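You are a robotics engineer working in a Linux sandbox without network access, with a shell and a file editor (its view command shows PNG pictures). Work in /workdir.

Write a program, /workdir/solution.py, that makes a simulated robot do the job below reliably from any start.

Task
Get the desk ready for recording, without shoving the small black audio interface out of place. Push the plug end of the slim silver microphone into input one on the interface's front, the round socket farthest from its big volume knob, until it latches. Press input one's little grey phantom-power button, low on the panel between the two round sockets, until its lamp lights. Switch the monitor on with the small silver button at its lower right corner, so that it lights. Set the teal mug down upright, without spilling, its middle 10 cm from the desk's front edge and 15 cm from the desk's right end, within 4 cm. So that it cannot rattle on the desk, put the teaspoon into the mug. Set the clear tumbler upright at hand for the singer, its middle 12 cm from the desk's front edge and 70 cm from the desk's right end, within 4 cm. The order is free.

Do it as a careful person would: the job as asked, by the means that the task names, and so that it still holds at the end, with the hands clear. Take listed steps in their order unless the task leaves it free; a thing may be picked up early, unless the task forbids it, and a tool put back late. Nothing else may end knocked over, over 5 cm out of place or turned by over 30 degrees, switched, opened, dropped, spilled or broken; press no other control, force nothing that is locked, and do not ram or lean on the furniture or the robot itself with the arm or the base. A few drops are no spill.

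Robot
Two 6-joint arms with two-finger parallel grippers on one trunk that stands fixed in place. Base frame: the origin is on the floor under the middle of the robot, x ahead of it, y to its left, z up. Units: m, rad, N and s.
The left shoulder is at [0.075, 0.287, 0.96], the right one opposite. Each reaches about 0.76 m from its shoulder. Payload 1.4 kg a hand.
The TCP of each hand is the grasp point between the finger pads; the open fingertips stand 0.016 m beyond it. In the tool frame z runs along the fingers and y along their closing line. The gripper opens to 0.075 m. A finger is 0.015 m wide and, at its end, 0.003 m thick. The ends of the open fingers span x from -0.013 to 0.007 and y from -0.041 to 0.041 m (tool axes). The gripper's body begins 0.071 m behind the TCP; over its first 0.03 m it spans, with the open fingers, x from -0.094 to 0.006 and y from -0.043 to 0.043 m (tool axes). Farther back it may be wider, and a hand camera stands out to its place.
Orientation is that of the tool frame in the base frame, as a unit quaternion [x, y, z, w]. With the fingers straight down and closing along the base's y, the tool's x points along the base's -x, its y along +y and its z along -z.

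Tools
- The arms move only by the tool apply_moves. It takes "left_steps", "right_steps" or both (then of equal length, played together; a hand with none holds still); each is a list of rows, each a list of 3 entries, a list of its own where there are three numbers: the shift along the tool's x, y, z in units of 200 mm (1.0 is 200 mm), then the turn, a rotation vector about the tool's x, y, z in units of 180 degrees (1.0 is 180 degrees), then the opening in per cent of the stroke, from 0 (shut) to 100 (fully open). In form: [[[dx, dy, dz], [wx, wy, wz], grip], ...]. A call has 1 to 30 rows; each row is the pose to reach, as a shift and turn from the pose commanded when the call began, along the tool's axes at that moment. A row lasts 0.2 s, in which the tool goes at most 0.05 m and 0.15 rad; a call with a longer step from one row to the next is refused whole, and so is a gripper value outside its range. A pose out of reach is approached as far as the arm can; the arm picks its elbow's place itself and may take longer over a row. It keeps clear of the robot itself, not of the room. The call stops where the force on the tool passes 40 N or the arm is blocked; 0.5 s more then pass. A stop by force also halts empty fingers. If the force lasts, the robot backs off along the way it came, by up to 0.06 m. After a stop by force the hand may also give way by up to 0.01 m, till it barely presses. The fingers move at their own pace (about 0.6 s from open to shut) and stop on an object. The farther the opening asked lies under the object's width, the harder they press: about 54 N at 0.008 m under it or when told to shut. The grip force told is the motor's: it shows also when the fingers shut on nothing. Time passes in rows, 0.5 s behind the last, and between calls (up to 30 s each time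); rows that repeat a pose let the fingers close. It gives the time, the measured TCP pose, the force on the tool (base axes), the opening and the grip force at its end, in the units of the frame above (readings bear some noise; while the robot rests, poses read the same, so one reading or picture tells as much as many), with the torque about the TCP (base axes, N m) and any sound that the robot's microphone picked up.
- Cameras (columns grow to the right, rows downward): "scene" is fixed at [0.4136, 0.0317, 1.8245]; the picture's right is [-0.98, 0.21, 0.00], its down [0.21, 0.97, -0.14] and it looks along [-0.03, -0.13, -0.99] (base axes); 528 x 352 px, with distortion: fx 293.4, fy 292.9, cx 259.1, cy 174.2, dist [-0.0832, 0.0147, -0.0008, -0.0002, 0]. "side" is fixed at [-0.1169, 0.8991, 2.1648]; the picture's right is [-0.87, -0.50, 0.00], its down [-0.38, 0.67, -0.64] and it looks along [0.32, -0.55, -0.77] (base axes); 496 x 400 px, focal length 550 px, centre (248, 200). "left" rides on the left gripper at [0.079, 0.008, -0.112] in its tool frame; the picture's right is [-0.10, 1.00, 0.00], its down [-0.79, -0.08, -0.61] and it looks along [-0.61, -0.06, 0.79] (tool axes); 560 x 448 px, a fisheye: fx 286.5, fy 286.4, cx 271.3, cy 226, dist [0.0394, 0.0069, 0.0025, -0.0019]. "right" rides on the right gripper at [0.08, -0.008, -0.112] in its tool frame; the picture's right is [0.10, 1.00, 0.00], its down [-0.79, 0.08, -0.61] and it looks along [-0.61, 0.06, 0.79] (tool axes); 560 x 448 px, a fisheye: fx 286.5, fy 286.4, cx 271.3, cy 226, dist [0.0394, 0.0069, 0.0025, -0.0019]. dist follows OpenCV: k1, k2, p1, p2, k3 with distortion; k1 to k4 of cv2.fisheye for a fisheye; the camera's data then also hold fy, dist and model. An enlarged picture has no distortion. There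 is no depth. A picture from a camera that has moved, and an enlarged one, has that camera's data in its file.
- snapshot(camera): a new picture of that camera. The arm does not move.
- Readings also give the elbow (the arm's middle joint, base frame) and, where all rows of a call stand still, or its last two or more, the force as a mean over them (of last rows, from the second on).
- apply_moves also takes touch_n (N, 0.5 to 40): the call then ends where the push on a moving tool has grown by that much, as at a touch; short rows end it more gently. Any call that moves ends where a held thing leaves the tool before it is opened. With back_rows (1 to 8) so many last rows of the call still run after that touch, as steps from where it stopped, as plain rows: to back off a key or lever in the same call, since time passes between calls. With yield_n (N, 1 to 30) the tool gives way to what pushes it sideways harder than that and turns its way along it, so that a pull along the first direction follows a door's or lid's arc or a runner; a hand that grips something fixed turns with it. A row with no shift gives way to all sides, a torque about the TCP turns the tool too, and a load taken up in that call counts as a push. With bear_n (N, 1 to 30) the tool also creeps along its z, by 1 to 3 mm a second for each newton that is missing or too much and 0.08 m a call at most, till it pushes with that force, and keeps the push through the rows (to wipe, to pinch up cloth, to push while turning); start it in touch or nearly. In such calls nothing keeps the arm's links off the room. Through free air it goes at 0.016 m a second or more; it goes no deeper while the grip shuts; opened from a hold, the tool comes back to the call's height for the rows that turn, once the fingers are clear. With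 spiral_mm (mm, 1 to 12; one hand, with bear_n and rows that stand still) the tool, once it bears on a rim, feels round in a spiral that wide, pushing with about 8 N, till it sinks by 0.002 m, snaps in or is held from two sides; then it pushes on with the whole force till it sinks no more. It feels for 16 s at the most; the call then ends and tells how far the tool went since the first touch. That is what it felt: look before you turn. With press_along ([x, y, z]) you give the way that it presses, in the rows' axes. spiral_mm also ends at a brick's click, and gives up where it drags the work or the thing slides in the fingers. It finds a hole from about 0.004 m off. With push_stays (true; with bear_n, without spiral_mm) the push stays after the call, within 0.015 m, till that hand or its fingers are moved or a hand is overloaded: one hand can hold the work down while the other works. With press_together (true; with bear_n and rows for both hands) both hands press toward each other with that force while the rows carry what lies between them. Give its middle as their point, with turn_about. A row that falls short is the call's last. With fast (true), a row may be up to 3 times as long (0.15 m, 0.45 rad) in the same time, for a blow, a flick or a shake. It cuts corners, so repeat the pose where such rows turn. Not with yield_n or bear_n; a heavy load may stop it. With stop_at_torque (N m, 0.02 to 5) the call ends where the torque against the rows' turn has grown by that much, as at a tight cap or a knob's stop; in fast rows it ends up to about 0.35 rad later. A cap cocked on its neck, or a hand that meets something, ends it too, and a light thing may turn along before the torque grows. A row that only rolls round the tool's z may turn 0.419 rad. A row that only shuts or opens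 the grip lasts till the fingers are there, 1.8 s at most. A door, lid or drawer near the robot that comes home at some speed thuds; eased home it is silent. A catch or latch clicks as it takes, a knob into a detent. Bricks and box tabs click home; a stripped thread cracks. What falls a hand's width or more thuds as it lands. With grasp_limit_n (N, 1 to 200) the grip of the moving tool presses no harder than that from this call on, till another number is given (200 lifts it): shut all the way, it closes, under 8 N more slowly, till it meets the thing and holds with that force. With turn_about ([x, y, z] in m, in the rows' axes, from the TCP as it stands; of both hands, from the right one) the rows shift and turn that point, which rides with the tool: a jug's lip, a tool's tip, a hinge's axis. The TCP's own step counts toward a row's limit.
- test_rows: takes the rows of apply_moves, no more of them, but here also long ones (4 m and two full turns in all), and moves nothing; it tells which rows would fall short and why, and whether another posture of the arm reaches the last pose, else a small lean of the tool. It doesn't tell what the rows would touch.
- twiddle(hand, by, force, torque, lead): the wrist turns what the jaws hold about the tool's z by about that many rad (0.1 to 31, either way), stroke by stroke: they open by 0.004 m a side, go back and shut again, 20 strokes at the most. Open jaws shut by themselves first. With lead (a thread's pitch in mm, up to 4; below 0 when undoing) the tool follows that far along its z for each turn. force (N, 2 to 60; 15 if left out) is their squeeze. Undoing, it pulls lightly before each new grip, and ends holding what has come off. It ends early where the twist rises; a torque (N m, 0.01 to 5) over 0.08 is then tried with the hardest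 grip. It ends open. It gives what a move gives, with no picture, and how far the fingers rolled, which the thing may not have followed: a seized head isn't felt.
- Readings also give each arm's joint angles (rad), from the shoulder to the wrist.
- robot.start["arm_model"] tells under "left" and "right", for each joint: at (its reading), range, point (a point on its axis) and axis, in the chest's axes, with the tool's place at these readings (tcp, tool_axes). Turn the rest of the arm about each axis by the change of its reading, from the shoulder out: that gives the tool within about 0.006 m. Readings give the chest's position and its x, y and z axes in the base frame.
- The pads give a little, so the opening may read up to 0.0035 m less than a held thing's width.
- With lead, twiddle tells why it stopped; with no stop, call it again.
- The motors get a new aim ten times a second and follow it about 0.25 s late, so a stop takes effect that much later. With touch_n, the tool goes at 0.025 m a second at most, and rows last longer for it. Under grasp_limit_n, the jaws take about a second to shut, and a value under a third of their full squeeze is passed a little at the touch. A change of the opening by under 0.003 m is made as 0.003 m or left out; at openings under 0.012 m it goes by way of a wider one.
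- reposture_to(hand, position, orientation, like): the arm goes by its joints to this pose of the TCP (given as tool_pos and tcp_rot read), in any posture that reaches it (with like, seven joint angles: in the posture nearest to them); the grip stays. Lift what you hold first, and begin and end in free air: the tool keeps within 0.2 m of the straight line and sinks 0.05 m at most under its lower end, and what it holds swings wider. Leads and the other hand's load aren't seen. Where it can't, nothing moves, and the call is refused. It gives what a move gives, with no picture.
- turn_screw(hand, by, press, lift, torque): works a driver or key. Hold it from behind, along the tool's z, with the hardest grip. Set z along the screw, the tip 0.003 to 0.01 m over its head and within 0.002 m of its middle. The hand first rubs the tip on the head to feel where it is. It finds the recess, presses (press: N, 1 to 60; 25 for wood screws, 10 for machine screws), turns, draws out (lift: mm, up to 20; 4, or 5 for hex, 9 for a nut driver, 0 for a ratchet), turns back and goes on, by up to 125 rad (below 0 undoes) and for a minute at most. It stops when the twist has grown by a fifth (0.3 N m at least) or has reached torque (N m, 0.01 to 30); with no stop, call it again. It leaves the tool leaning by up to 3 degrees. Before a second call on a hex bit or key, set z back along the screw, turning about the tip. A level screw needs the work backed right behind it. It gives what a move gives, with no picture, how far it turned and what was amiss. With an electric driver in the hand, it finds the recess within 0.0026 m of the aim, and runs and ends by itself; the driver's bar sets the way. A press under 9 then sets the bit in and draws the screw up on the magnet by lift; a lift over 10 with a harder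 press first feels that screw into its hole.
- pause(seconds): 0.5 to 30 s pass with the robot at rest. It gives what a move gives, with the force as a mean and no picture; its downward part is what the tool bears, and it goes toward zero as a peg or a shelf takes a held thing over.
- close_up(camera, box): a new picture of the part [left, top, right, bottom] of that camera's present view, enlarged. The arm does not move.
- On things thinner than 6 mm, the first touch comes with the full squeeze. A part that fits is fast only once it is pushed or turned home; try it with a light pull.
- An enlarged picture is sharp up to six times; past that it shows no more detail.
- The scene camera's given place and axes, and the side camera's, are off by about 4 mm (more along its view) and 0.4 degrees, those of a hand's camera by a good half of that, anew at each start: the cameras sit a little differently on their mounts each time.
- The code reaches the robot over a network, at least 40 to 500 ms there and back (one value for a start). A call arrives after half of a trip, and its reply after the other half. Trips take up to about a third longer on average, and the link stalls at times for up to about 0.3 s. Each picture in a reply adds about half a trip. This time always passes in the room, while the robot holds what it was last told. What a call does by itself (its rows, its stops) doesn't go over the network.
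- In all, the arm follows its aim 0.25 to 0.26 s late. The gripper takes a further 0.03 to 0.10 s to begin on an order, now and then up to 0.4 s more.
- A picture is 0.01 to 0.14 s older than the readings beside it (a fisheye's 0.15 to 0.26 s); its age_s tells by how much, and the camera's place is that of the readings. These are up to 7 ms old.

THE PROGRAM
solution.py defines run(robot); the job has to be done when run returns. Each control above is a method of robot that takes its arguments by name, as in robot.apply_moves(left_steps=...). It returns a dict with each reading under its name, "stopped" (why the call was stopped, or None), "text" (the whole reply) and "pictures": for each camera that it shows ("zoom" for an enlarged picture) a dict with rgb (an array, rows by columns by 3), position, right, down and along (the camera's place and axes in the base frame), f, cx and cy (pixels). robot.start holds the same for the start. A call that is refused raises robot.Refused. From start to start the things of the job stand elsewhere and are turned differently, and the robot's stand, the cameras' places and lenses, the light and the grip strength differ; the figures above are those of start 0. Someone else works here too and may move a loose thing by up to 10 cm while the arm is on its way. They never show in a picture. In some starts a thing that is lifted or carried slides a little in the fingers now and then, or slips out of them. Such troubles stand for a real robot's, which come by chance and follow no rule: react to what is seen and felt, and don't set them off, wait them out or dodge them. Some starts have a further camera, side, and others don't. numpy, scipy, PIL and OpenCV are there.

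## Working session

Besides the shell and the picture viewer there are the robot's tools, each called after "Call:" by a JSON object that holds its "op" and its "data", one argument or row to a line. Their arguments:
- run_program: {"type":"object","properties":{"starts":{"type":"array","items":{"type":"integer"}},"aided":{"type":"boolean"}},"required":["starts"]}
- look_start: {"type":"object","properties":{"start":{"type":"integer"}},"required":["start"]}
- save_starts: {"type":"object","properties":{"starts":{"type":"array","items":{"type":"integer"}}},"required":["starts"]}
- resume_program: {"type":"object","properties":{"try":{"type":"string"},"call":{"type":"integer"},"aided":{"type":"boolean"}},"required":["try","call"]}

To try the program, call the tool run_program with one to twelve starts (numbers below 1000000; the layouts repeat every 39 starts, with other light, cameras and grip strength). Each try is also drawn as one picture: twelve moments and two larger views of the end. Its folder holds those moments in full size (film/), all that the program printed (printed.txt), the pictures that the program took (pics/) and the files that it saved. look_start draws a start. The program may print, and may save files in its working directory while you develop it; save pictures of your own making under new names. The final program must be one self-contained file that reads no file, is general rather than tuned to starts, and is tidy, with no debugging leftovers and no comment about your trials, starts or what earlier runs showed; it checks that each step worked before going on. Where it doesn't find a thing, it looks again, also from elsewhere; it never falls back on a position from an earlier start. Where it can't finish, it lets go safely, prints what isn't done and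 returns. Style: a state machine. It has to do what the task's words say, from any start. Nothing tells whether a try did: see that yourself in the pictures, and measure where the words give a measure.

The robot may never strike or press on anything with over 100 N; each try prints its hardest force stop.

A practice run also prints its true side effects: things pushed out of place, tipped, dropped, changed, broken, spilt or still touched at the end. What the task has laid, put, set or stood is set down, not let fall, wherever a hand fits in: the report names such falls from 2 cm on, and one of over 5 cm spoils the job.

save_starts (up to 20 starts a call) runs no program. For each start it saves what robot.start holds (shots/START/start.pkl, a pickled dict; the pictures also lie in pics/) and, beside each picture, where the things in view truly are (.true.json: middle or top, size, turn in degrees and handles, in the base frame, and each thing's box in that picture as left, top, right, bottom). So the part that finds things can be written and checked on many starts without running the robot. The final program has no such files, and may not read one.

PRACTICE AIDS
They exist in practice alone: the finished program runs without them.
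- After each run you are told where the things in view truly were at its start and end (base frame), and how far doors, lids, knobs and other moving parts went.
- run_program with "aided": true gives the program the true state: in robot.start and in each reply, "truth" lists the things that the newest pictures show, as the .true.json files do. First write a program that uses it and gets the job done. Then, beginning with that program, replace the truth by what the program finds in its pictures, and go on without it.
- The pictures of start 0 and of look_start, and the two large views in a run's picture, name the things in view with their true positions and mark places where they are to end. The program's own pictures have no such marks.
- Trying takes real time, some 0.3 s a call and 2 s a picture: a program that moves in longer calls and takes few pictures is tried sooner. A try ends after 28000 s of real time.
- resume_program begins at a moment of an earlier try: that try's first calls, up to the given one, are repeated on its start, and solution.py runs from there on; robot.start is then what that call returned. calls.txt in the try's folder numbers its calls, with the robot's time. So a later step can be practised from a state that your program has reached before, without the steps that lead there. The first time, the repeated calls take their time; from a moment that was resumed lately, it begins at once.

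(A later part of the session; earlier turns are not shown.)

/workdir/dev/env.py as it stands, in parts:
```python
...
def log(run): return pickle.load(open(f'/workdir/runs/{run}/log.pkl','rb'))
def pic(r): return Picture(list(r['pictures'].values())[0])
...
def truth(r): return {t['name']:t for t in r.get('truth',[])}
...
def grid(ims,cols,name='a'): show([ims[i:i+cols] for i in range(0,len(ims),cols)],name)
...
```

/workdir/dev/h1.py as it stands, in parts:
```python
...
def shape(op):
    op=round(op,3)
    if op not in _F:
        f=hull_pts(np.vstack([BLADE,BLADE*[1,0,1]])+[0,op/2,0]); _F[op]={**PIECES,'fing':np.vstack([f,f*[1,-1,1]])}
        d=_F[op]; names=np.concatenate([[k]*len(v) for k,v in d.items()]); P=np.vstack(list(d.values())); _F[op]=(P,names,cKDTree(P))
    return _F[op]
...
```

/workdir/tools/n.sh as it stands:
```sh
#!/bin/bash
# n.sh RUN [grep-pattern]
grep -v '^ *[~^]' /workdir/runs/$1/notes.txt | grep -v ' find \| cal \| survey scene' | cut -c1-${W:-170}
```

Call:
{"op": "run_program", "data": {
  "starts": [312,318,319,320,321,322,324,325,326,327,328,329],
  "aided": true
}}

```text
start 312: the program ran to its end; ended at 403 s after 265 calls; force stops 0; side effects: none; picture: runs/068_start312/film.png
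truly, at the start (base frame, m): audio interface middle [0.555, -0.057, 0.761], turned -84.0 degrees; mug middle [0.394, -0.339, 0.775], turned 103.0 degrees; desk front top [0.385, 0.25, 0.728], turned -90.0 degrees; teaspoon middle [0.336, -0.147, 0.735], turned 14.0 degrees; tumbler middle [0.449, 0.307, 0.774], turned -91.0 degrees; condenser microphone middle [0.332, 0.2, 0.738], turned -90.0 degrees; input one gain knob middle [0.48, 0.003, 0.78], turned to 0.0 degrees (shut 0.0, open 270.0); input two gain knob middle [0.484, -0.04, 0.781], turned to 0.0 degrees (shut 0.0, open 270.0); monitor mix knob middle [0.487, -0.058, 0.78], turned to 135.0 degrees (shut 0.0, open 270.0); main volume knob middle [0.492, -0.129, 0.776], turned to 45.0 degrees (shut 0.0, open 270.0); memory card middle [0.546, 0.182, 0.729], turned -78.0 degrees; headphone volume knob middle [0.497, -0.158, 0.783], turned to 0.0 degrees (shut 0.0, open 270.0); headphone plug middle [0.502, -0.158, 0.755], turned -84.0 degrees
truly, at the end (base frame, m): audio interface middle [0.549, -0.056, 0.751], turned -85.0 degrees; mug middle [0.338, -0.256, 0.775], turned 109.0 degrees; desk front top [0.385, 0.25, 0.728], turned -90.0 degrees; teaspoon middle [0.353, -0.271, 0.792], turned -177.0 degrees; tumbler middle [0.369, 0.275, 0.774], turned -89.0 degrees
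truly, parts that move: input one gain knob turns from 0 (shut) to 270 (open) degrees: 0 at the start, 0 to 0 on the way, 0 at the end; input two gain knob turns from 0 (shut) to 270 (open) degrees: 0 at the start, 0 to 0 on the way, 0 at the end; monitor mix knob turns from 0 (shut) to 270 (open) degrees: 135 at the start, 135 to 135 on the way, 135 at the end; main volume knob turns from 0 (shut) to 270 (open) degrees: 45 at the start, 45 to 45 on the way, 45 at the end; headphone volume knob turns from 0 (shut) to 270 (open) degrees: 0 at the start, 0 to 0 on the way, 0 at the end; monitor power button slides from 0 (shut) to 2 (open) mm: -0 at the start, -0 to 1.2 on the way, -0 at the end; input one phantom power button slides from 0 (shut) to 2 (open) mm: -0 at the start, -0 to 1.4 on the way, -0 at the end; enter key slides from 0 (shut) to 2 (open) mm: -0 at the start, -0 to -0 on the way, -0 at the end
The desk is ready for recording.

start 318: the program ran to its end; ended at 395 s after 238 calls; force stops 0; side effects: none; picture: runs/068_start318/film.png
truly, at the start (base frame, m): audio interface middle [0.605, -0.057, 0.761], turned -84.0 degrees; mug middle [0.487, -0.361, 0.775], turned -130.0 degrees; desk front top [0.435, 0.25, 0.728], turned -90.0 degrees; teaspoon middle [0.358, -0.213, 0.735], turned 5.0 degrees; tumbler middle [0.481, 0.279, 0.774], turned -109.0 degrees; condenser microphone middle [0.382, 0.2, 0.738], turned -90.0 degrees; headphone volume knob middle [0.547, -0.158, 0.783], turned to 0.0 degrees (shut 0.0, open 270.0); main volume knob middle [0.542, -0.129, 0.776], turned to 45.0 degrees (shut 0.0, open 270.0); monitor mix knob middle [0.537, -0.059, 0.78], turned to 135.0 degrees (shut 0.0, open 270.0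); input two gain knob middle [0.534, -0.04, 0.781], turned to 0.0 degrees (shut 0.0, open 270.0); headphone plug middle [0.552, -0.158, 0.755], turned -84.0 degrees; input one gain knob middle [0.53, 0.003, 0.78], turned to 0.0 degrees (shut 0.0, open 270.0); memory card middle [0.596, 0.182, 0.729], turned -78.0 degrees
truly, at the end (base frame, m): audio interface middle [0.6, -0.054, 0.763], turned -85.0 degrees; mug middle [0.397, -0.278, 0.775], turned -129.0 degrees; desk front top [0.435, 0.25, 0.728], turned -90.0 degrees; teaspoon middle [0.418, -0.263, 0.793], turned -177.0 degrees; tumbler middle [0.419, 0.279, 0.774], turned -105.0 degrees
truly, parts that move: headphone volume knob turns from 0 (shut) to 270 (open) degrees: 0 at the start, 0 to 0 on the way, 0 at the end; main volume knob turns from 0 (shut) to 270 (open) degrees: 45 at the start, 45 to 45 on the way, 45 at the end; monitor mix knob turns from 0 (shut) to 270 (open) degrees: 135 at the start, 135 to 135 on the way, 135 at the end; input two gain knob turns from 0 (shut) to 270 (open) degrees: 0 at the start, 0 to 0 on the way, 0 at the end; input one gain knob turns from 0 (shut) to 270 (open) degrees: 0 at the start, 0 to 0 on the way, 0 at the end; monitor power button slides from 0 (shut) to 2 (open) mm: -0 at the start, -0 to 1.5 on the way, -0 at the end; input one phantom power button slides from 0 (shut) to 2 (open) mm: -0 at the start, -0 to 1.5 on the way, -0 at the end; right speaker power switch turns from -11 (shut) to 11 (open) degrees: -11 at the start, -11 to -11 on the way, -11 at the end
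The desk is ready for recording.

start 319: the program ran to its end; ended at 556 s after 307 calls; force stops 0; side effects: none; picture: runs/068_start319/film.png
truly, at the start (base frame, m): audio interface middle [0.559, -0.061, 0.761], turned -79.0 degrees; mug middle [0.506, -0.289, 0.775], turned -47.0 degrees; desk front top [0.385, 0.25, 0.728], turned -90.0 degrees; teaspoon middle [0.317, -0.234, 0.735], turned -100.0 degrees; tumbler middle [0.415, 0.312, 0.774], turned -25.0 degrees; condenser microphone middle [0.332, 0.2, 0.738], turned -90.0 degrees; headphone volume knob middle [0.51, -0.167, 0.783], turned to 0.0 degrees (shut 0.0, open 270.0); main volume knob middle [0.503, -0.139, 0.776], turned to 45.0 degrees (shut 0.0, open 270.0); monitor mix knob middle [0.491, -0.069, 0.779], turned to 135.0 degrees (shut 0.0, open 270.0); input two gain knob middle [0.487, -0.051, 0.78], turned to 0.0 degrees (shut 0.0, open 270.0); headphone plug middle [0.515, -0.167, 0.755], turned -79.0 degrees; input one gain knob middle [0.478, -0.008, 0.779], turned to 0.0 degrees (shut 0.0, open 270.0); memory card middle [0.546, 0.182, 0.729], turned -78.0 degrees; right speaker power switch middle [0.72, -0.133, 1.109], turned to -11.0 degrees (shut -11.0, open 11.0)
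truly, at the end (base frame, m): audio interface middle [0.554, -0.06, 0.763], turned -80.0 degrees; mug middle [0.506, -0.289, 0.775], turned -47.0 degrees; desk front top [0.385, 0.25, 0.728], turned -90.0 degrees; teaspoon middle [0.337, -0.17, 0.735], turned -99.0 degrees; tumbler middle [0.371, 0.278, 0.774], turned -23.0 degrees
truly, parts that move: headphone volume knob turns from 0 (shut) to 270 (open) degrees: 0 at the start, 0 to 0 on the way, 0 at the end; main volume knob turns from 0 (shut) to 270 (open) degrees: 45 at the start, 45 to 45 on the way, 45 at the end; monitor mix knob turns from 0 (shut) to 270 (open) degrees: 135 at the start, 135 to 135 on the way, 135 at the end; input two gain knob turns from 0 (shut) to 270 (open) degrees: 0 at the start, 0 to 0 on the way, 0 at the end; input one gain knob turns from 0 (shut) to 270 (open) degrees: 0 at the start, 0 to 0 on the way, 0 at the end; right speaker power switch turns from -11 (shut) to 11 (open) degrees: -11 at the start, -11 to -11 on the way, -11 at the end; monitor power button slides from 0 (shut) to 2 (open) mm: -0 at the start, -0 to 1.5 on the way, -0 at the end; input one phantom power button slides from 0 (shut) to 2 (open) mm: -0 at the start, -0 to 1.3 on the way, -0 at the end
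put_spoon_in_mug: the teaspoon is not in sight
put_spoon_in_mug: the teaspoon is not in sight
put_spoon_in_mug: the teaspoon is not in sight
put_spoon_in_mug: the teaspoon is not in sight
put_spoon_in_mug: the teaspoon is not in sight
put_spoon_in_mug: the teaspoon is not in sight
put_spoon_in_mug: the teaspoon is not in sight
put_spoon_in_mug: the teaspoon is not in sight
set_mug: there is no way to take the mug to its place
set_mug: there is no way to take the mug to its place
set_mug: there is no way to take the mug to its place
set_mug: there is no way to take the mug to its place
set_mug: there is no way to take the mug to its place
set_mug: there is no way to take the mug to its place
set_mug: there is no way to take the mug to its place
set_mug: there is no way to take the mug to its place
Not done: the teaspoon is not in the mug; the mug is not in its place.

start 320: the program ran to its end; ended at 488 s after 320 calls; force stops 0; side effects: none; picture: runs/068_start320/film.png
truly, at the start (base frame, m): audio interface middle [0.555, -0.107, 0.761], turned -84.0 degrees; mug middle [0.441, -0.293, 0.775], turned -76.0 degrees; desk front top [0.385, 0.2, 0.728], turned -90.0 degrees; teaspoon middle [0.318, -0.211, 0.735], turned -98.0 degrees; tumbler middle [0.416, 0.321, 0.774], turned 134.0 degrees; condenser microphone middle [0.332, 0.15, 0.738], turned -90.0 degrees; monitor mix knob middle [0.487, -0.109, 0.78], turned to 135.0 degrees (shut 0.0, open 270.0); input two gain knob middle [0.484, -0.09, 0.781], turned to 0.0 degrees (shut 0.0, open 270.0); main volume knob middle [0.492, -0.179, 0.776], turned to 45.0 degrees (shut 0.0, open 270.0); input one gain knob middle [0.48, -0.047, 0.78], turned to 0.0 degrees (shut 0.0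, open 270.0); headphone volume knob middle [0.497, -0.208, 0.783], turned to 0.0 degrees (shut 0.0, open 270.0); headphone plug middle [0.502, -0.208, 0.755], turned -84.0 degrees; memory card middle [0.546, 0.132, 0.729], turned -78.0 degrees; right speaker power switch middle [0.72, -0.183, 1.109], turned to -11.0 degrees (shut -11.0, open 11.0); enter key middle [0.584, 0.19, 0.736], slid to -0.0 (shut 0.0, open 0.002); keypad point key middle [0.584, 0.208, 0.736], slid to -0.0 (shut 0.0, open 0.002)
truly, at the end (base frame, m): audio interface middle [0.551, -0.105, 0.763], turned -85.0 degrees; mug middle [0.351, -0.323, 0.775], turned -78.0 degrees; desk front top [0.385, 0.2, 0.728], turned -90.0 degrees; teaspoon middle [0.363, -0.307, 0.795], turned -177.0 degrees; tumbler middle [0.366, 0.234, 0.774], turned 138.0 degrees
truly, parts that move: monitor mix knob turns from 0 (shut) to 270 (open) degrees: 135 at the start, 135 to 135 on the way, 135 at the end; input two gain knob turns from 0 (shut) to 270 (open) degrees: 0 at the start, 0 to 0 on the way, 0 at the end; main volume knob turns from 0 (shut) to 270 (open) degrees: 45 at the start, 45 to 45 on the way, 45 at the end; input one gain knob turns from 0 (shut) to 270 (open) degrees: 0 at the start, 0 to 0 on the way, 0 at the end; headphone volume knob turns from 0 (shut) to 270 (open) degrees: 0 at the start, 0 to 0 on the way, 0 at the end; right speaker power switch turns from -11 (shut) to 11 (open) degrees: -11 at the start, -11 to -11 on the way, -11 at the end; enter key slides from 0 (shut) to 2 (open) mm: -0 at the start, -0 to -0 on the way, -0 at the end; keypad point key slides from 0 (shut) to 2 (open) mm: -0 at the start, -0 to -0 on the way, -0 at the end
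put_spoon_in_mug: the right arm stopped early: stopped in row 7 (right hand): the held thing left the tool; the commanded pose is now the measured one
put_spoon_in_mug: the right arm stopped early: stopped in row 6 (right hand): the held thing left the tool; the commanded pose is now the measured one
put_spoon_in_mug: the teaspoon is not in sight
The desk is ready for recording.

start 321: the program ran to its end; ended at 563 s after 304 calls; force stops 0; side effects: none; picture: runs/068_start321/film.png
truly, at the start (base frame, m): audio interface middle [0.505, -0.057, 0.761], turned -84.0 degrees; mug middle [0.456, -0.236, 0.775], turned -31.0 degrees; desk front top [0.335, 0.25, 0.728], turned -90.0 degrees; teaspoon middle [0.271, -0.189, 0.735], turned -33.0 degrees; tumbler middle [0.386, 0.33, 0.774], turned -63.0 degrees; headphone volume knob middle [0.447, -0.158, 0.783], turned to 0.0 degrees (shut 0.0, open 270.0); main volume knob middle [0.442, -0.129, 0.776], turned to 45.0 degrees (shut 0.0, open 270.0); monitor mix knob middle [0.437, -0.059, 0.78], turned to 135.0 degrees (shut 0.0, open 270.0); condenser microphone middle [0.282, 0.2, 0.738], turned -90.0 degrees; input two gain knob middle [0.434, -0.04, 0.781], turned to 0.0 degrees (shut 0.0, open 270.0); headphone plug middle [0.452, -0.158, 0.755], turned -84.0 degrees; input one gain knob middle [0.43, 0.003, 0.78], turned to 0.0 degrees (shut 0.0, open 270.0); memory card middle [0.496, 0.182, 0.729], turned -78.0 degrees; right speaker power switch middle [0.67, -0.133, 1.109], turned to -11.0 degrees (shut -11.0, open 11.0); enter key middle [0.534, 0.24, 0.736], slid to -0.0 (shut 0.0, open 0.002); keypad point key middle [0.534, 0.258, 0.736], slid to -0.0 (shut 0.0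, open 0.002)
truly, at the end (base frame, m): audio interface middle [0.501, -0.056, 0.763], turned -85.0 degrees; mug middle [0.303, -0.278, 0.775], turned -62.0 degrees; desk front top [0.335, 0.25, 0.728], turned -90.0 degrees; teaspoon middle [0.303, -0.267, 0.793], turned 176.0 degrees; tumbler middle [0.32, 0.279, 0.774], turned -66.0 degrees; wireless mouse middle [0.34, 0.67, 0.752], turned -90.0 degrees; mouse pad middle [0.34, 0.67, 0.729], turned -90.0 degrees; right mouse button middle [0.369, 0.654, 0.762], slid to -0.0 (shut 0.0, open 0.001); scroll wheel middle [0.37, 0.67, 0.76], turned to 0.0 degrees (shut 0.0, open 360.0); left mouse button middle [0.369, 0.686, 0.762], slid to -0.0 (shut 0.0, open 0.001)
truly, parts that move: headphone volume knob turns from 0 (shut) to 270 (open) degrees: 0 at the start, 0 to 0 on the way, 0 at the end; main volume knob turns from 0 (shut) to 270 (open) degrees: 45 at the start, 45 to 45 on the way, 45 at the end; monitor mix knob turns from 0 (shut) to 270 (open) degrees: 135 at the start, 135 to 135 on the way, 135 at the end; input two gain knob turns from 0 (shut) to 270 (open) degrees: 0 at the start, 0 to 0 on the way, 0 at the end; input one gain knob turns from 0 (shut) to 270 (open) degrees: 0 at the start, 0 to 0 on the way, 0 at the end; right speaker power switch turns from -11 (shut) to 11 (open) degrees: -11 at the start, -11 to -11 on the way, -11 at the end; enter key slides from 0 (shut) to 2 (open) mm: -0 at the start, -0 to -0 on the way, -0 at the end; keypad point key slides from 0 (shut) to 2 (open) mm: -0 at the start, -0 to -0 on the way, -0 at the end
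The desk is ready for recording.

start 322: the program ran to its end; ended at 529 s after 338 calls; force stops 0; side effects: none; picture: runs/068_start322/film.png
truly, at the start (base frame, m): audio interface middle [0.505, -0.007, 0.761], turned -84.0 degrees; mug middle [0.33, -0.277, 0.775], turned -146.0 degrees; desk front top [0.335, 0.3, 0.728], turned -90.0 degrees; teaspoon middle [0.315, 0.003, 0.735], turned 36.0 degrees; tumbler middle [0.423, 0.198, 0.774], turned 171.0 degrees; condenser microphone middle [0.282, 0.25, 0.738], turned -90.0 degrees; input one gain knob middle [0.43, 0.053, 0.78], turned to 0.0 degrees (shut 0.0, open 270.0); headphone volume knob middle [0.447, -0.108, 0.783], turned to 0.0 degrees (shut 0.0, open 270.0); main volume knob middle [0.442, -0.079, 0.776], turned to 45.0 degrees (shut 0.0, open 270.0); monitor mix knob middle [0.437, -0.008, 0.78], turned to 135.0 degrees (shut 0.0, open 270.0); input two gain knob middle [0.434, 0.01, 0.781], turned to 0.0 degrees (shut 0.0, open 270.0); headphone plug middle [0.452, -0.108, 0.755], turned -84.0 degrees; memory card middle [0.496, 0.232, 0.729], turned -78.0 degrees; enter key middle [0.534, 0.291, 0.736], slid to -0.0 (shut 0.0, open 0.002); keypad equals key middle [0.553, 0.291, 0.738], slid to -0.0 (shut 0.0, open 0.002); keypad zero key middle [0.533, 0.335, 0.736], slid to -0.0 (shut 0.0, open 0.002)
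truly, at the end (base frame, m): audio interface middle [0.5, -0.005, 0.763], turned -85.0 degrees; mug middle [0.291, -0.221, 0.775], turned -148.0 degrees; desk front top [0.335, 0.3, 0.728], turned -90.0 degrees; teaspoon middle [0.32, -0.213, 0.794], turned -163.0 degrees; tumbler middle [0.326, 0.33, 0.774], turned 168.0 degrees; wireless mouse middle [0.34, 0.72, 0.752], turned -90.0 degrees; mouse pad middle [0.34, 0.72, 0.729], turned -90.0 degrees; right mouse button middle [0.369, 0.704, 0.762], slid to -0.0 (shut 0.0, open 0.001); scroll wheel middle [0.37, 0.72, 0.76], turned to 0.0 degrees (shut 0.0, open 360.0); left mouse button middle [0.369, 0.736, 0.762], slid to -0.0 (shut 0.0, open 0.001)
truly, parts that move: input one gain knob turns from 0 (shut) to 270 (open) degrees: 0 at the start, 0 to 0 on the way, 0 at the end; headphone volume knob turns from 0 (shut) to 270 (open) degrees: 0 at the start, 0 to 0 on the way, 0 at the end; main volume knob turns from 0 (shut) to 270 (open) degrees: 45 at the start, 45 to 45 on the way, 45 at the end; monitor mix knob turns from 0 (shut) to 270 (open) degrees: 135 at the start, 135 to 135 on the way, 135 at the end; input two gain knob turns from 0 (shut) to 270 (open) degrees: 0 at the start, 0 to 0 on the way, 0 at the end; enter key slides from 0 (shut) to 2 (open) mm: -0 at the start, -0 to -0 on the way, -0 at the end; keypad equals key slides from 0 (shut) to 2 (open) mm: -0 at the start, -0 to -0 on the way, -0 at the end; keypad zero key slides from 0 (shut) to 2 (open) mm: -0 at the start, -0 to -0 on the way, -0 at the end
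The desk is ready for recording.

start 324: the program ran to its end; ended at 331 s after 218 calls; force stops 0; side effects: none; picture: runs/068_start324/film.png
truly, at the start (base frame, m): audio interface middle [0.605, -0.107, 0.761], turned -84.0 degrees; mug middle [0.445, -0.343, 0.775], turned 109.0 degrees; desk front top [0.435, 0.2, 0.728], turned -90.0 degrees; teaspoon middle [0.361, -0.071, 0.735], turned 142.0 degrees; tumbler middle [0.486, 0.351, 0.774], turned -55.0 degrees; condenser microphone middle [0.382, 0.15, 0.738], turned -90.0 degrees; monitor mix knob middle [0.537, -0.109, 0.78], turned to 135.0 degrees (shut 0.0, open 270.0); input two gain knob middle [0.534, -0.09, 0.781], turned to 0.0 degrees (shut 0.0, open 270.0); main volume knob middle [0.542, -0.179, 0.776], turned to 45.0 degrees (shut 0.0, open 270.0); headphone volume knob middle [0.547, -0.208, 0.783], turned to 0.0 degrees (shut 0.0, open 270.0); input one gain knob middle [0.53, -0.047, 0.78], turned to 0.0 degrees (shut 0.0, open 270.0); headphone plug middle [0.552, -0.208, 0.755], turned -84.0 degrees; memory card middle [0.596, 0.132, 0.729], turned -78.0 degrees
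truly, at the end (base frame, m): audio interface middle [0.6, -0.104, 0.763], turned -85.0 degrees; mug middle [0.391, -0.31, 0.775], turned 113.0 degrees; desk front top [0.435, 0.2, 0.728], turned -90.0 degrees; teaspoon middle [0.409, -0.328, 0.793], turned 162.0 degrees; tumbler middle [0.421, 0.226, 0.774], turned -52.0 degrees
truly, parts that move: monitor mix knob turns from 0 (shut) to 270 (open) degrees: 135 at the start, 135 to 135 on the way, 135 at the end; input two gain knob turns from 0 (shut) to 270 (open) degrees: 0 at the start, 0 to 0 on the way, 0 at the end; main volume knob turns from 0 (shut) to 270 (open) degrees: 45 at the start, 45 to 45 on the way, 45 at the end; headphone volume knob turns from 0 (shut) to 270 (open) degrees: 0 at the start, 0 to 0 on the way, 0 at the end; input one gain knob turns from 0 (shut) to 270 (open) degrees: 0 at the start, 0 to 0 on the way, 0 at the end; enter key slides from 0 (shut) to 2 (open) mm: -0 at the start, -0 to -0 on the way, -0 at the end; keypad equals key slides from 0 (shut) to 2 (open) mm: -0 at the start, -0 to -0 on the way, -0 at the end; right speaker power switch turns from -11 (shut) to 11 (open) degrees: -11 at the start, -11 to -11 on the way, -11 at the end
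The desk is ready for recording.

start 325: the program ran to its end; ended at 534 s after 291 calls; force stops 0; side effects: none; picture: runs/068_start325/film.png
truly, at the start (base frame, m): audio interface middle [0.555, -0.057, 0.761], turned -84.0 degrees; mug middle [0.419, -0.352, 0.775], turned 156.0 degrees; desk front top [0.385, 0.25, 0.728], turned -90.0 degrees; teaspoon middle [0.323, -0.232, 0.735], turned 153.0 degrees; tumbler middle [0.495, 0.368, 0.774], turned -2.0 degrees; headphone volume knob middle [0.497, -0.158, 0.783], turned to 0.0 degrees (shut 0.0, open 270.0); main volume knob middle [0.492, -0.129, 0.776], turned to 45.0 degrees (shut 0.0, open 270.0); monitor mix knob middle [0.487, -0.059, 0.78], turned to 135.0 degrees (shut 0.0, open 270.0); input two gain knob middle [0.484, -0.04, 0.781], turned to 0.0 degrees (shut 0.0, open 270.0); condenser microphone middle [0.332, 0.2, 0.738], turned -90.0 degrees; headphone plug middle [0.502, -0.158, 0.755], turned -84.0 degrees; input one gain knob middle [0.48, 0.003, 0.78], turned to 0.0 degrees (shut 0.0, open 270.0); memory card middle [0.546, 0.182, 0.729], turned -78.0 degrees; right speaker power switch middle [0.72, -0.133, 1.109], turned to -11.0 degrees (shut -11.0, open 11.0)
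truly, at the end (base frame, m): audio interface middle [0.551, -0.074, 0.752], turned -81.0 degrees; mug middle [0.341, -0.264, 0.775], turned 160.0 degrees; desk front top [0.385, 0.25, 0.728], turned -90.0 degrees; teaspoon middle [0.367, -0.27, 0.792], turned -174.0 degrees; tumbler middle [0.371, 0.279, 0.774], turned 2.0 degrees
truly, parts that move: headphone volume knob turns from 0 (shut) to 270 (open) degrees: 0 at the start, 0 to 0 on the way, 0 at the end; main volume knob turns from 0 (shut) to 270 (open) degrees: 45 at the start, 45 to 45 on the way, 45 at the end; monitor mix knob turns from 0 (shut) to 270 (open) degrees: 135 at the start, 135 to 135 on the way, 135 at the end; input two gain knob turns from 0 (shut) to 270 (open) degrees: 0 at the start, 0 to 0 on the way, 0 at the end; input one gain knob turns from 0 (shut) to 270 (open) degrees: 0 at the start, 0 to 0 on the way, 0 at the end; right speaker power switch turns from -11 (shut) to 11 (open) degrees: -11 at the start, -11 to -11 on the way, -11 at the end; monitor power button slides from 0 (shut) to 2 (open) mm: -0 at the start, -0 to 1.5 on the way, -0 at the end; metronome weight slides from 0 (shut) to 70 (open) mm: 35 at the start, 35 to 35 on the way, 35 at the end
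The desk is ready for recording.

start 326: the program ran to its end; ended at 404 s after 269 calls; force stops 0; side effects: none; picture: runs/068_start326/film.png
truly, at the start (base frame, m): audio interface middle [0.505, -0.007, 0.761], turned -84.0 degrees; mug middle [0.427, -0.205, 0.775], turned -99.0 degrees; desk front top [0.335, 0.3, 0.728], turned -90.0 degrees; teaspoon middle [0.242, -0.021, 0.735], turned 99.0 degrees; tumbler middle [0.435, 0.401, 0.774], turned 162.0 degrees; condenser microphone middle [0.282, 0.25, 0.738], turned -90.0 degrees; input one gain knob middle [0.43, 0.053, 0.78], turned to 0.0 degrees (shut 0.0, open 270.0); memory card middle [0.496, 0.232, 0.729], turned -78.0 degrees; input two gain knob middle [0.434, 0.01, 0.781], turned to 0.0 degrees (shut 0.0, open 270.0); monitor mix knob middle [0.437, -0.009, 0.78], turned to 135.0 degrees (shut 0.0, open 270.0); enter key middle [0.534, 0.29, 0.736], slid to -0.0 (shut 0.0, open 0.002); keypad point key middle [0.534, 0.308, 0.736], slid to -0.0 (shut 0.0, open 0.002); keypad zero key middle [0.533, 0.334, 0.736], slid to -0.0 (shut 0.0, open 0.002); keypad equals key middle [0.553, 0.291, 0.738], slid to -0.0 (shut 0.0, open 0.002); keypad three key middle [0.553, 0.308, 0.738], slid to -0.0 (shut 0.0, open 0.002); keypad two key middle [0.552, 0.326, 0.738], slid to -0.0 (shut 0.0, open 0.002)
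truly, at the end (base frame, m): audio interface middle [0.5, -0.004, 0.763], turned -85.0 degrees; mug middle [0.295, -0.227, 0.775], turned -102.0 degrees; desk front top [0.335, 0.3, 0.728], turned -90.0 degrees; teaspoon middle [0.309, -0.208, 0.793], turned -163.0 degrees; tumbler middle [0.317, 0.326, 0.774], turned 164.0 degrees; wireless mouse middle [0.34, 0.72, 0.752], turned -90.0 degrees
truly, parts that move: input one gain knob turns from 0 (shut) to 270 (open) degrees: 0 at the start, 0 to 0 on the way, 0 at the end; input two gain knob turns from 0 (shut) to 270 (open) degrees: 0 at the start, 0 to 0 on the way, 0 at the end; monitor mix knob turns from 0 (shut) to 270 (open) degrees: 135 at the start, 135 to 135 on the way, 135 at the end; enter key slides from 0 (shut) to 2 (open) mm: -0 at the start, -0 to -0 on the way, -0 at the end; keypad point key slides from 0 (shut) to 2 (open) mm: -0 at the start, -0 to -0 on the way, -0 at the end; keypad zero key slides from 0 (shut) to 2 (open) mm: -0 at the start, -0 to -0 on the way, -0 at the end; keypad equals key slides from 0 (shut) to 2 (open) mm: -0 at the start, -0 to -0 on the way, -0 at the end; keypad three key slides from 0 (shut) to 2 (open) mm: -0 at the start, -0 to -0 on the way, -0 at the end
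put_spoon_in_mug: the teaspoon is not in sight
The desk is ready for recording.

start 327: the program ran to its end; ended at 367 s after 238 calls; force stops 0; side effects: none; picture: runs/068_start327/film.png
truly, at the start (base frame, m): audio interface middle [0.605, -0.057, 0.761], turned -84.0 degrees; mug middle [0.466, -0.368, 0.775], turned -32.0 degrees; desk front top [0.435, 0.25, 0.728], turned -90.0 degrees; teaspoon middle [0.392, -0.192, 0.735], turned -68.0 degrees; tumbler middle [0.501, 0.324, 0.774], turned -171.0 degrees; condenser microphone middle [0.382, 0.2, 0.738], turned -90.0 degrees; main volume knob middle [0.542, -0.129, 0.776], turned to 45.0 degrees (shut 0.0, open 270.0); headphone plug middle [0.552, -0.158, 0.755], turned -84.0 degrees; monitor mix knob middle [0.537, -0.059, 0.78], turned to 135.0 degrees (shut 0.0, open 270.0); input two gain knob middle [0.534, -0.04, 0.781], turned to 0.0 degrees (shut 0.0, open 270.0); memory card middle [0.596, 0.182, 0.729], turned -78.0 degrees
truly, at the end (base frame, m): audio interface middle [0.601, -0.056, 0.763], turned -84.0 degrees; mug middle [0.4, -0.278, 0.775], turned -39.0 degrees; desk front top [0.435, 0.25, 0.728], turned -90.0 degrees; teaspoon middle [0.397, -0.269, 0.794], turned 166.0 degrees; tumbler middle [0.42, 0.28, 0.774], turned -167.0 degrees
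truly, parts that move: main volume knob turns from 0 (shut) to 270 (open) degrees: 45 at the start, 45 to 45 on the way, 45 at the end; monitor mix knob turns from 0 (shut) to 270 (open) degrees: 135 at the start, 135 to 135 on the way, 135 at the end; input two gain knob turns from 0 (shut) to 270 (open) degrees: 0 at the start, 0 to 0 on the way, 0 at the end; right speaker power switch turns from -11 (shut) to 11 (open) degrees: -11 at the start, -11 to -11 on the way, -11 at the end; metronome weight slides from 0 (shut) to 70 (open) mm: 35 at the start, 35 to 35 on the way, 35 at the end; metronome pendulum turns from 0 (shut) to 32 (open) degrees: 0 at the start, 0 to 0 on the way, 0 at the end; metronome winding key turns from 0 (shut) to 360 (open) degrees: 0 at the start, 0 to 0 on the way, 0 at the end; metronome stop slide slides from 0 (shut) to 20 (open) mm: 0 at the start, 0 to 0 on the way, 0 at the end
The desk is ready for recording.

start 328: the program ran to its end; ended at 418 s after 244 calls; force stops 0; side effects: none; picture: runs/068_start328/film.png
truly, at the start (base frame, m): audio interface middle [0.555, -0.107, 0.761], turned -84.0 degrees; mug middle [0.452, -0.349, 0.775], turned -132.0 degrees; desk front top [0.385, 0.2, 0.728], turned -90.0 degrees; teaspoon middle [0.331, -0.072, 0.735], turned 115.0 degrees; tumbler middle [0.491, 0.185, 0.774], turned -94.0 degrees; condenser microphone middle [0.332, 0.15, 0.738], turned -90.0 degrees; monitor mix knob middle [0.487, -0.109, 0.78], turned to 135.0 degrees (shut 0.0, open 270.0); input two gain knob middle [0.484, -0.09, 0.781], turned to 0.0 degrees (shut 0.0, open 270.0); input one gain knob middle [0.48, -0.047, 0.78], turned to 0.0 degrees (shut 0.0, open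 270.0); main volume knob middle [0.492, -0.179, 0.776], turned to 45.0 degrees (shut 0.0, open 270.0); headphone volume knob middle [0.497, -0.208, 0.783], turned to 0.0 degrees (shut 0.0, open 270.0); headphone plug middle [0.502, -0.208, 0.755], turned -84.0 degrees; memory card middle [0.546, 0.132, 0.729], turned -78.0 degrees; right speaker power switch middle [0.72, -0.183, 1.109], turned to -11.0 degrees (shut -11.0, open 11.0); enter key middle [0.584, 0.19, 0.736], slid to -0.0 (shut 0.0, open 0.002); keypad point key middle [0.584, 0.208, 0.736], slid to -0.0 (shut 0.0, open 0.002)
truly, at the end (base frame, m): audio interface middle [0.55, -0.104, 0.763], turned -85.0 degrees; mug middle [0.348, -0.325, 0.775], turned -137.0 degrees; desk front top [0.385, 0.2, 0.728], turned -90.0 degrees; teaspoon middle [0.368, -0.307, 0.793], turned -161.0 degrees; tumbler middle [0.372, 0.228, 0.774], turned -96.0 degrees
truly, parts that move: monitor mix knob turns from 0 (shut) to 270 (open) degrees: 135 at the start, 135 to 135 on the way, 135 at the end; input two gain knob turns from 0 (shut) to 270 (open) degrees: 0 at the start, 0 to 0 on the way, 0 at the end; input one gain knob turns from 0 (shut) to 270 (open) degrees: 0 at the start, 0 to 0 on the way, 0 at the end; main volume knob turns from 0 (shut) to 270 (open) degrees: 45 at the start, 45 to 45 on the way, 45 at the end; headphone volume knob turns from 0 (shut) to 270 (open) degrees: 0 at the start, 0 to 0 on the way, 0 at the end; right speaker power switch turns from -11 (shut) to 11 (open) degrees: -11 at the start, -11 to -11 on the way, -11 at the end; enter key slides from 0 (shut) to 2 (open) mm: -0 at the start, -0 to -0 on the way, -0 at the end; keypad point key slides from 0 (shut) to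 2 (open) mm: -0 at the start, -0 to -0 on the way, -0 at the end
set_mug: the right arm stopped early: stopped in row 6 (right hand): the held thing left the tool; the commanded pose is now the measured one
The desk is ready for recording.

start 329: the program ran to its end; ended at 373 s after 230 calls; force stops 0; side effects: none; picture: runs/068_start329/film.png
truly, at the start (base frame, m): audio interface middle [0.605, -0.107, 0.761], turned -84.0 degrees; mug middle [0.457, -0.402, 0.775], turned -83.0 degrees; desk front top [0.435, 0.2, 0.728], turned -90.0 degrees; teaspoon middle [0.399, -0.193, 0.735], turned -68.0 degrees; tumbler middle [0.55, 0.369, 0.774], turned 164.0 degrees; condenser microphone middle [0.382, 0.15, 0.738], turned -90.0 degrees; headphone volume knob middle [0.547, -0.208, 0.783], turned to 0.0 degrees (shut 0.0, open 270.0); main volume knob middle [0.542, -0.179, 0.776], turned to 45.0 degrees (shut 0.0, open 270.0); monitor mix knob middle [0.537, -0.109, 0.78], turned to 135.0 degrees (shut 0.0, open 270.0); input two gain knob middle [0.534, -0.09, 0.781], turned to 0.0 degrees (shut 0.0, open 270.0); headphone plug middle [0.552, -0.208, 0.755], turned -84.0 degrees; input one gain knob middle [0.53, -0.047, 0.78], turned to 0.0 degrees (shut 0.0, open 270.0); memory card middle [0.596, 0.132, 0.729], turned -78.0 degrees
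truly, at the end (base frame, m): audio interface middle [0.6, -0.104, 0.763], turned -85.0 degrees; mug middle [0.403, -0.327, 0.775], turned -84.0 degrees; desk front top [0.435, 0.2, 0.728], turned -90.0 degrees; teaspoon middle [0.419, -0.314, 0.797], turned 162.0 degrees; tumbler middle [0.426, 0.234, 0.774], turned 164.0 degrees
truly, parts that move: headphone volume knob turns from 0 (shut) to 270 (open) degrees: 0 at the start, 0 to 0 on the way, 0 at the end; main volume knob turns from 0 (shut) to 270 (open) degrees: 45 at the start, 45 to 45 on the way, 45 at the end; monitor mix knob turns from 0 (shut) to 270 (open) degrees: 135 at the start, 135 to 135 on the way, 135 at the end; input two gain knob turns from 0 (shut) to 270 (open) degrees: 0 at the start, 0 to 0 on the way, 0 at the end; input one gain knob turns from 0 (shut) to 270 (open) degrees: 0 at the start, 0 to 0 on the way, 0 at the end; input one phantom power button slides from 0 (shut) to 2 (open) mm: -0 at the start, -0 to 1.5 on the way, -0 at the end; right speaker power switch turns from -11 (shut) to 11 (open) degrees: -11 at the start, -11 to -11 on the way, -11 at the end; keypad point key slides from 0 (shut) to 2 (open) mm: -0 at the start, -0 to -0 on the way, -0 at the end
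The desk is ready for recording.
```

```bash
cd /workdir && for f in runs/068*/notes.txt; do echo "== $f"; grep -E "SETBACK|  ! | press | slid | hold " $f | sed -E "s/\['.*//; s/<box //; s/ t90>//" | cut -c1-110; done | grep -v "teaspoon is not in sight\|no way to take"; W=150 tools/n.sh 068_start319 | sed -n 1,45p
```

```text
== runs/068_start312/notes.txt
#141 t205 hold [3.8 5.9 1.8] [0.55, -0.054, 0.762] y-84.0
#152 t226   ! click  
#152 t226 press 1.4 [-1.6 0. -1.4] [0.55, -0.054, 0.762] y-84.0
#199 t295 slid 0.103
#200 t297   ! snap  
#254 t389   ! click  
#254 t389 press 2.4 [ 0.3 1.8 -1. ] [0.549, -0.056, 0.751] y-85.0
== runs/068_start318/notes.txt
#134 t213 hold [-2.7 -1.5 9.4] [0.6, -0.054, 0.762] y-84.0
#145 t236   ! click  
#145 t236 press 1.4 [-0.355 -0.486 -0.681] [0.6, -0.054, 0.762] y-84.0
#173 t282   ! snap  
#227 t380   ! click  
#227 t380 press 2.4 [-2.2 1.1 -1.5] [0.6, -0.054, 0.763] y-85.0
== runs/068_start319/notes.txt
#188 t364 hold [5.8 5.3 6.3] [0.554, -0.059, 0.762] y-79.0
#207 t398   ! click  
#207 t398 press 1.4 [-1.01 -0.567 -0.935] [0.554, -0.06, 0.762] y-79.0
#239 t449   ! snap  
#295 t542   ! click  
#295 t542 press 2.4 [ 0.349 -0.3  -0.759] [0.554, -0.06, 0.763] y-80.0
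== runs/068_start320/notes.txt
#40 t56   !  stopped in row 7 (right hand): the held thing left the tool; the commanded pose is now the measur
#40 t56 SETBACK the right arm stopped early: stopped in row 7 (right hand): the held thing left the tool; the 
#75 t102   !  stopped in row 6 (right hand): the held thing left the tool; the commanded pose is now the measu
#75 t102 SETBACK the right arm stopped early: stopped in row 6 (right hand): the held thing left the tool; the
#189 t275 hold [-0.6 7.6 1.3] [0.55, -0.104, 0.762] y-84.0
#214 t320   ! click  
#214 t320 press 1.4 [-0.748 0.256 -1.371] [0.55, -0.104, 0.762] y-84.0
#246 t367 slid 0.773
#247 t369   ! snap  
#309 t474   ! click  
#309 t474 press 2.4 [-0.84  1.353 -0.776] [0.551, -0.105, 0.763] y-85.0
== runs/068_start321/notes.txt
#172 t315 hold [ 7.1 2.9 -0.1] [0.5, -0.054, 0.762] y-84.0
#185 t343   ! click  
#185 t343 press 1.4 [ 0.554 1.245 -1.128] [0.5, -0.054, 0.762] y-84.0
#235 t433   ! snap  
#293 t545   ! click  
#293 t545 press 2.4 [-0.579 -1.162 -0.899] [0.501, -0.056, 0.763] y-85.0
== runs/068_start322/notes.txt
#197 t309 hold [7. 5.3 4.2] [0.5, -0.004, 0.762] y-84.0
#212 t336   ! click  
#212 t336 press 1.4 [-0.468 0.47 -1.406] [0.5, -0.004, 0.762] y-84.0
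#265 t413   ! snap  
#327 t515   ! click  
#327 t515 press 2.4 [ 0.185 0.76 -0.881] [0.5, -0.005, 0.763] y-85.0
== runs/068_start324/notes.txt
#105 t147 hold [-0.1 7.4 4.9] [0.6, -0.104, 0.762] y-84.0
#118 t173   ! click  
#118 t173 press 1.4 [-0.072 0.162 -1.495] [0.6, -0.104, 0.762] y-84.0
#152 t222 slid 0.0804
#153 t224   ! snap  
#207 t316   ! click  
#207 t316 press 2.4 [-0.4 2.7 -2.6] [0.6, -0.104, 0.763] y-85.0
== runs/068_start325/notes.txt
#140 t245 hold [4.2 5. 7.1] [0.55, -0.054, 0.762] y-84.0
#153 t273   ! click  
#153 t273 press 1.4 [-2. -0.8 -1. ] [0.55, -0.054, 0.762] y-84.0
#220 t394   ! snap  
#280 t516   ! click  
#280 t516 press 2.4 [-0.7 1.5 -1.1] [0.551, -0.074, 0.752] y-81.0
== runs/068_start326/notes.txt
#155 t227 hold [1.3 4.2 3.8] [0.5, -0.004, 0.762] y-84.0
#170 t253 press 1.4 [-1.6 -0.5 -0.4] [0.5, -0.004, 0.762] y-84.0
#171 t255   ! click  
#171 t255 press 1.9 [-1.5 -0.2 -1.5] [0.5, -0.004, 0.762] y-84.0
#204 t304   ! snap  
#258 t391   ! click  
#258 t391 press 2.4 [ 0.4 2.1 -1.7] [0.5, -0.004, 0.763] y-85.0
== runs/068_start327/notes.txt
#104 t152 hold [-1.5 5.2 10.6] [0.6, -0.054, 0.762] y-84.0
#117 t176   ! click, click  
#117 t176 press 1.4 [-0.2 0.4 -1.6] [0.6, -0.054, 0.762] y-84.0
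#140 t210   ! click  
#140 t210 press 1.4 [-1.  0.7 -1.7] [0.6, -0.055, 0.762] y-84.0
#173 t261   ! snap  
#227 t353   ! click  
#227 t353 press 2.4 [-1.115 0.155 -1.376] [0.601, -0.056, 0.763] y-84.0
== runs/068_start328/notes.txt
#77 t121   !  stopped in row 6 (right hand): the held thing left the tool; the commanded pose is now the measu
#77 t121 SETBACK the right arm stopped early: stopped in row 6 (right hand): the held thing left the tool; the
#133 t218 hold [1.9 6.4 3.3] [0.55, -0.104, 0.762] y-84.0
#146 t245   ! click  
#146 t245 press 1.4 [-2.3 -1.7 -1.1] [0.55, -0.104, 0.762] y-84.0
#179 t300   ! snap  
#233 t402   ! click  
#233 t402 press 2.4 [-1.9 1. -1.1] [0.55, -0.104, 0.763] y-85.0
== runs/068_start329/notes.txt
#104 t159 hold [-3.6 9.2 5.7] [0.6, -0.104, 0.762] y-84.0
#125 t198   ! click  
#125 t198 press 1.4 [ 0.6 2.8 -1.2] [0.6, -0.104, 0.762] y-84.0
#163 t257   ! snap  
#219 t358   ! click  
#219 t358 press 2.4 [ 0.549 -0.438 -0.829] [0.6, -0.104, 0.763] y-85.0
#0 t0 == prepare
#14 t20 == look
#18 t20 corner scene [ 0.261 -0.407  0.728]y0 err [ 5.8 13. ]
#22 t20 == choose
#22 t20 == put_spoon_in_mug
#28 t41 SETBACK the teaspoon is not in sight
#28 t41 == recover
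#28 t41 == look
#33 t54 realign [-9.5 -8.  0. ]
#38 t54 == choose
#38 t54 == put_spoon_in_mug
#43 t65 SETBACK the teaspoon is not in sight
#43 t65 == recover
#43 t65 == look
#52 t72 == choose
#52 t72 == put_spoon_in_mug
#57 t83 SETBACK the teaspoon is not in sight
#57 t83 == recover
#57 t83 == look
#66 t91 == choose
#66 t91 == put_spoon_in_mug
#71 t102 SETBACK the teaspoon is not in sight
#71 t102 == recover
#71 t102 == look
#80 t109 == choose
#80 t109 == put_spoon_in_mug
#85 t120 SETBACK the teaspoon is not in sight
#85 t120 == recover
#85 t120 == look
#94 t128 == choose
#94 t128 == put_spoon_in_mug
#99 t138 SETBACK the teaspoon is not in sight
#99 t138 == recover
#99 t138 == look
#108 t146 == choose
#108 t146 == put_spoon_in_mug
#113 t157 SETBACK the teaspoon is not in sight
#113 t157 == recover
#113 t157 == look
#122 t165 == choose
#122 t165 == put_spoon_in_mug
#127 t175 SETBACK the teaspoon is not in sight
#127 t175 == recover
#127 t175 == look
#136 t183 == choose
```

```bash
cd /workdir && sed -n 1,45p runs/068_start319/notes.txt | cut -c1-140 | sed -n 14,45p; cat > /tmp/t60.py <<'EOF'
exec(open('/workdir/dev/env.py').read())
ims=[]
for run,idx in (('068_start319',(26,28,41,43)),):
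  L=log(run)
  for i in idx:
    n,k,r=L[i]; p=pic(r); T=truth(r); print(i,n,k,T.get('teaspoon'))
    ims.append(cv2.resize(p.rgb,None,fx=500/p.rgb.shape[1],fy=500/p.rgb.shape[1]))
grid(ims,2)
EOF
python3 /tmp/t60.py
```

```text
#22 t20 survey scene microphone [0.341 0.215 0.738]y-0 err [ 8.9 15.2] 0
#22 t20 == choose
#22 t20 == put_spoon_in_mug
#26 t37 find the teaspoon 1 0.725
#28 t41 find the teaspoon 1 0.333
#28 t41 SETBACK the teaspoon is not in sight
#28 t41 == recover
#28 t41 == look
#33 t54 realign [-9.5 -8.  0. ]
#34 t54 survey scene interface [ 0.556 -0.06   0.778]y9 err [-3.5 0.5] -2
#35 t54 find the mug 0 1
#35 t54 survey scene mug [ 0.49  -0.275  0.823]y-48 err [-2.7 -0. ] -1
#36 t54 find the tumbler 0 0.65
#36 t54 survey scene tumbler [0.415 0.319 0.82 ]y-0 err [0.4 6.7] 0
#37 t54 find the teaspoon 0 0.608
#37 t54 survey scene teaspoon [ 0.318 -0.258  0.735]y80 err [-18.7 -87.6] 179
#38 t54 find the microphone 0 0.994
#38 t54 survey scene microphone [0.331 0.207 0.738]y-0 err [-0.7 7. ] 0
#38 t54 == choose
#38 t54 == put_spoon_in_mug
#41 t61 find the teaspoon 1 0.425
#43 t65 find the teaspoon 1 0.508
#43 t65 SETBACK the teaspoon is not in sight
#43 t65 == recover
#43 t65 == look
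#48 t72 survey scene interface [ 0.556 -0.06   0.778]y9 err [-3.5 0.5] -2
#49 t72 find the mug 0 1
#49 t72 survey scene mug [ 0.49  -0.275  0.823]y-48 err [-2.7 -0. ] -1
#50 t72 find the tumbler 0 0.65
#50 t72 survey scene tumbler [0.415 0.319 0.82 ]y-0 err [0.4 6.8] 0
#51 t72 find the teaspoon 0 0.608
#51 t72 survey scene teaspoon [ 0.318 -0.258  0.735]y80 err [-18.7 -87.5] 179
26 close_up {'camera': 'right', 'box': [206, 0, 356, 268]} {'name': 'teaspoon', 'centre': [0.317, -0.234, 0.735], 'size': [0.14, 0.029, 0.014], 'yaw': -100.0, 'tilt': 0, 'foot_top_z': [0.728, 0.742], 'handles': [[0.32, -0.215, 0.735]]}
28 close_up {'camera': 'right', 'box': [226, 0, 334, 270]} {'name': 'teaspoon', 'centre': [0.337, -0.17, 0.735], 'size': [0.14, 0.029, 0.014], 'yaw': -99.0, 'tilt': 0, 'foot_top_z': [0.728, 0.742], 'handles': [[0.34, -0.151, 0.735]]}
41 close_up {'camera': 'right', 'box': [200, 0, 352, 270]} {'name': 'teaspoon', 'centre': [0.337, -0.17, 0.735], 'size': [0.14, 0.029, 0.014], 'yaw': -99.0, 'tilt': 0, 'foot_top_z': [0.728, 0.742], 'handles': [[0.34, -0.151, 0.735]]}
43 close_up {'camera': 'right', 'box': [189, 0, 326, 256]} {'name': 'teaspoon', 'centre': [0.337, -0.17, 0.735], 'size': [0.14, 0.029, 0.014], 'yaw': -99.0, 'tilt': 0, 'foot_top_z': [0.728, 0.742], 'handles': [[0.34, -0.151, 0.735]]}
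```

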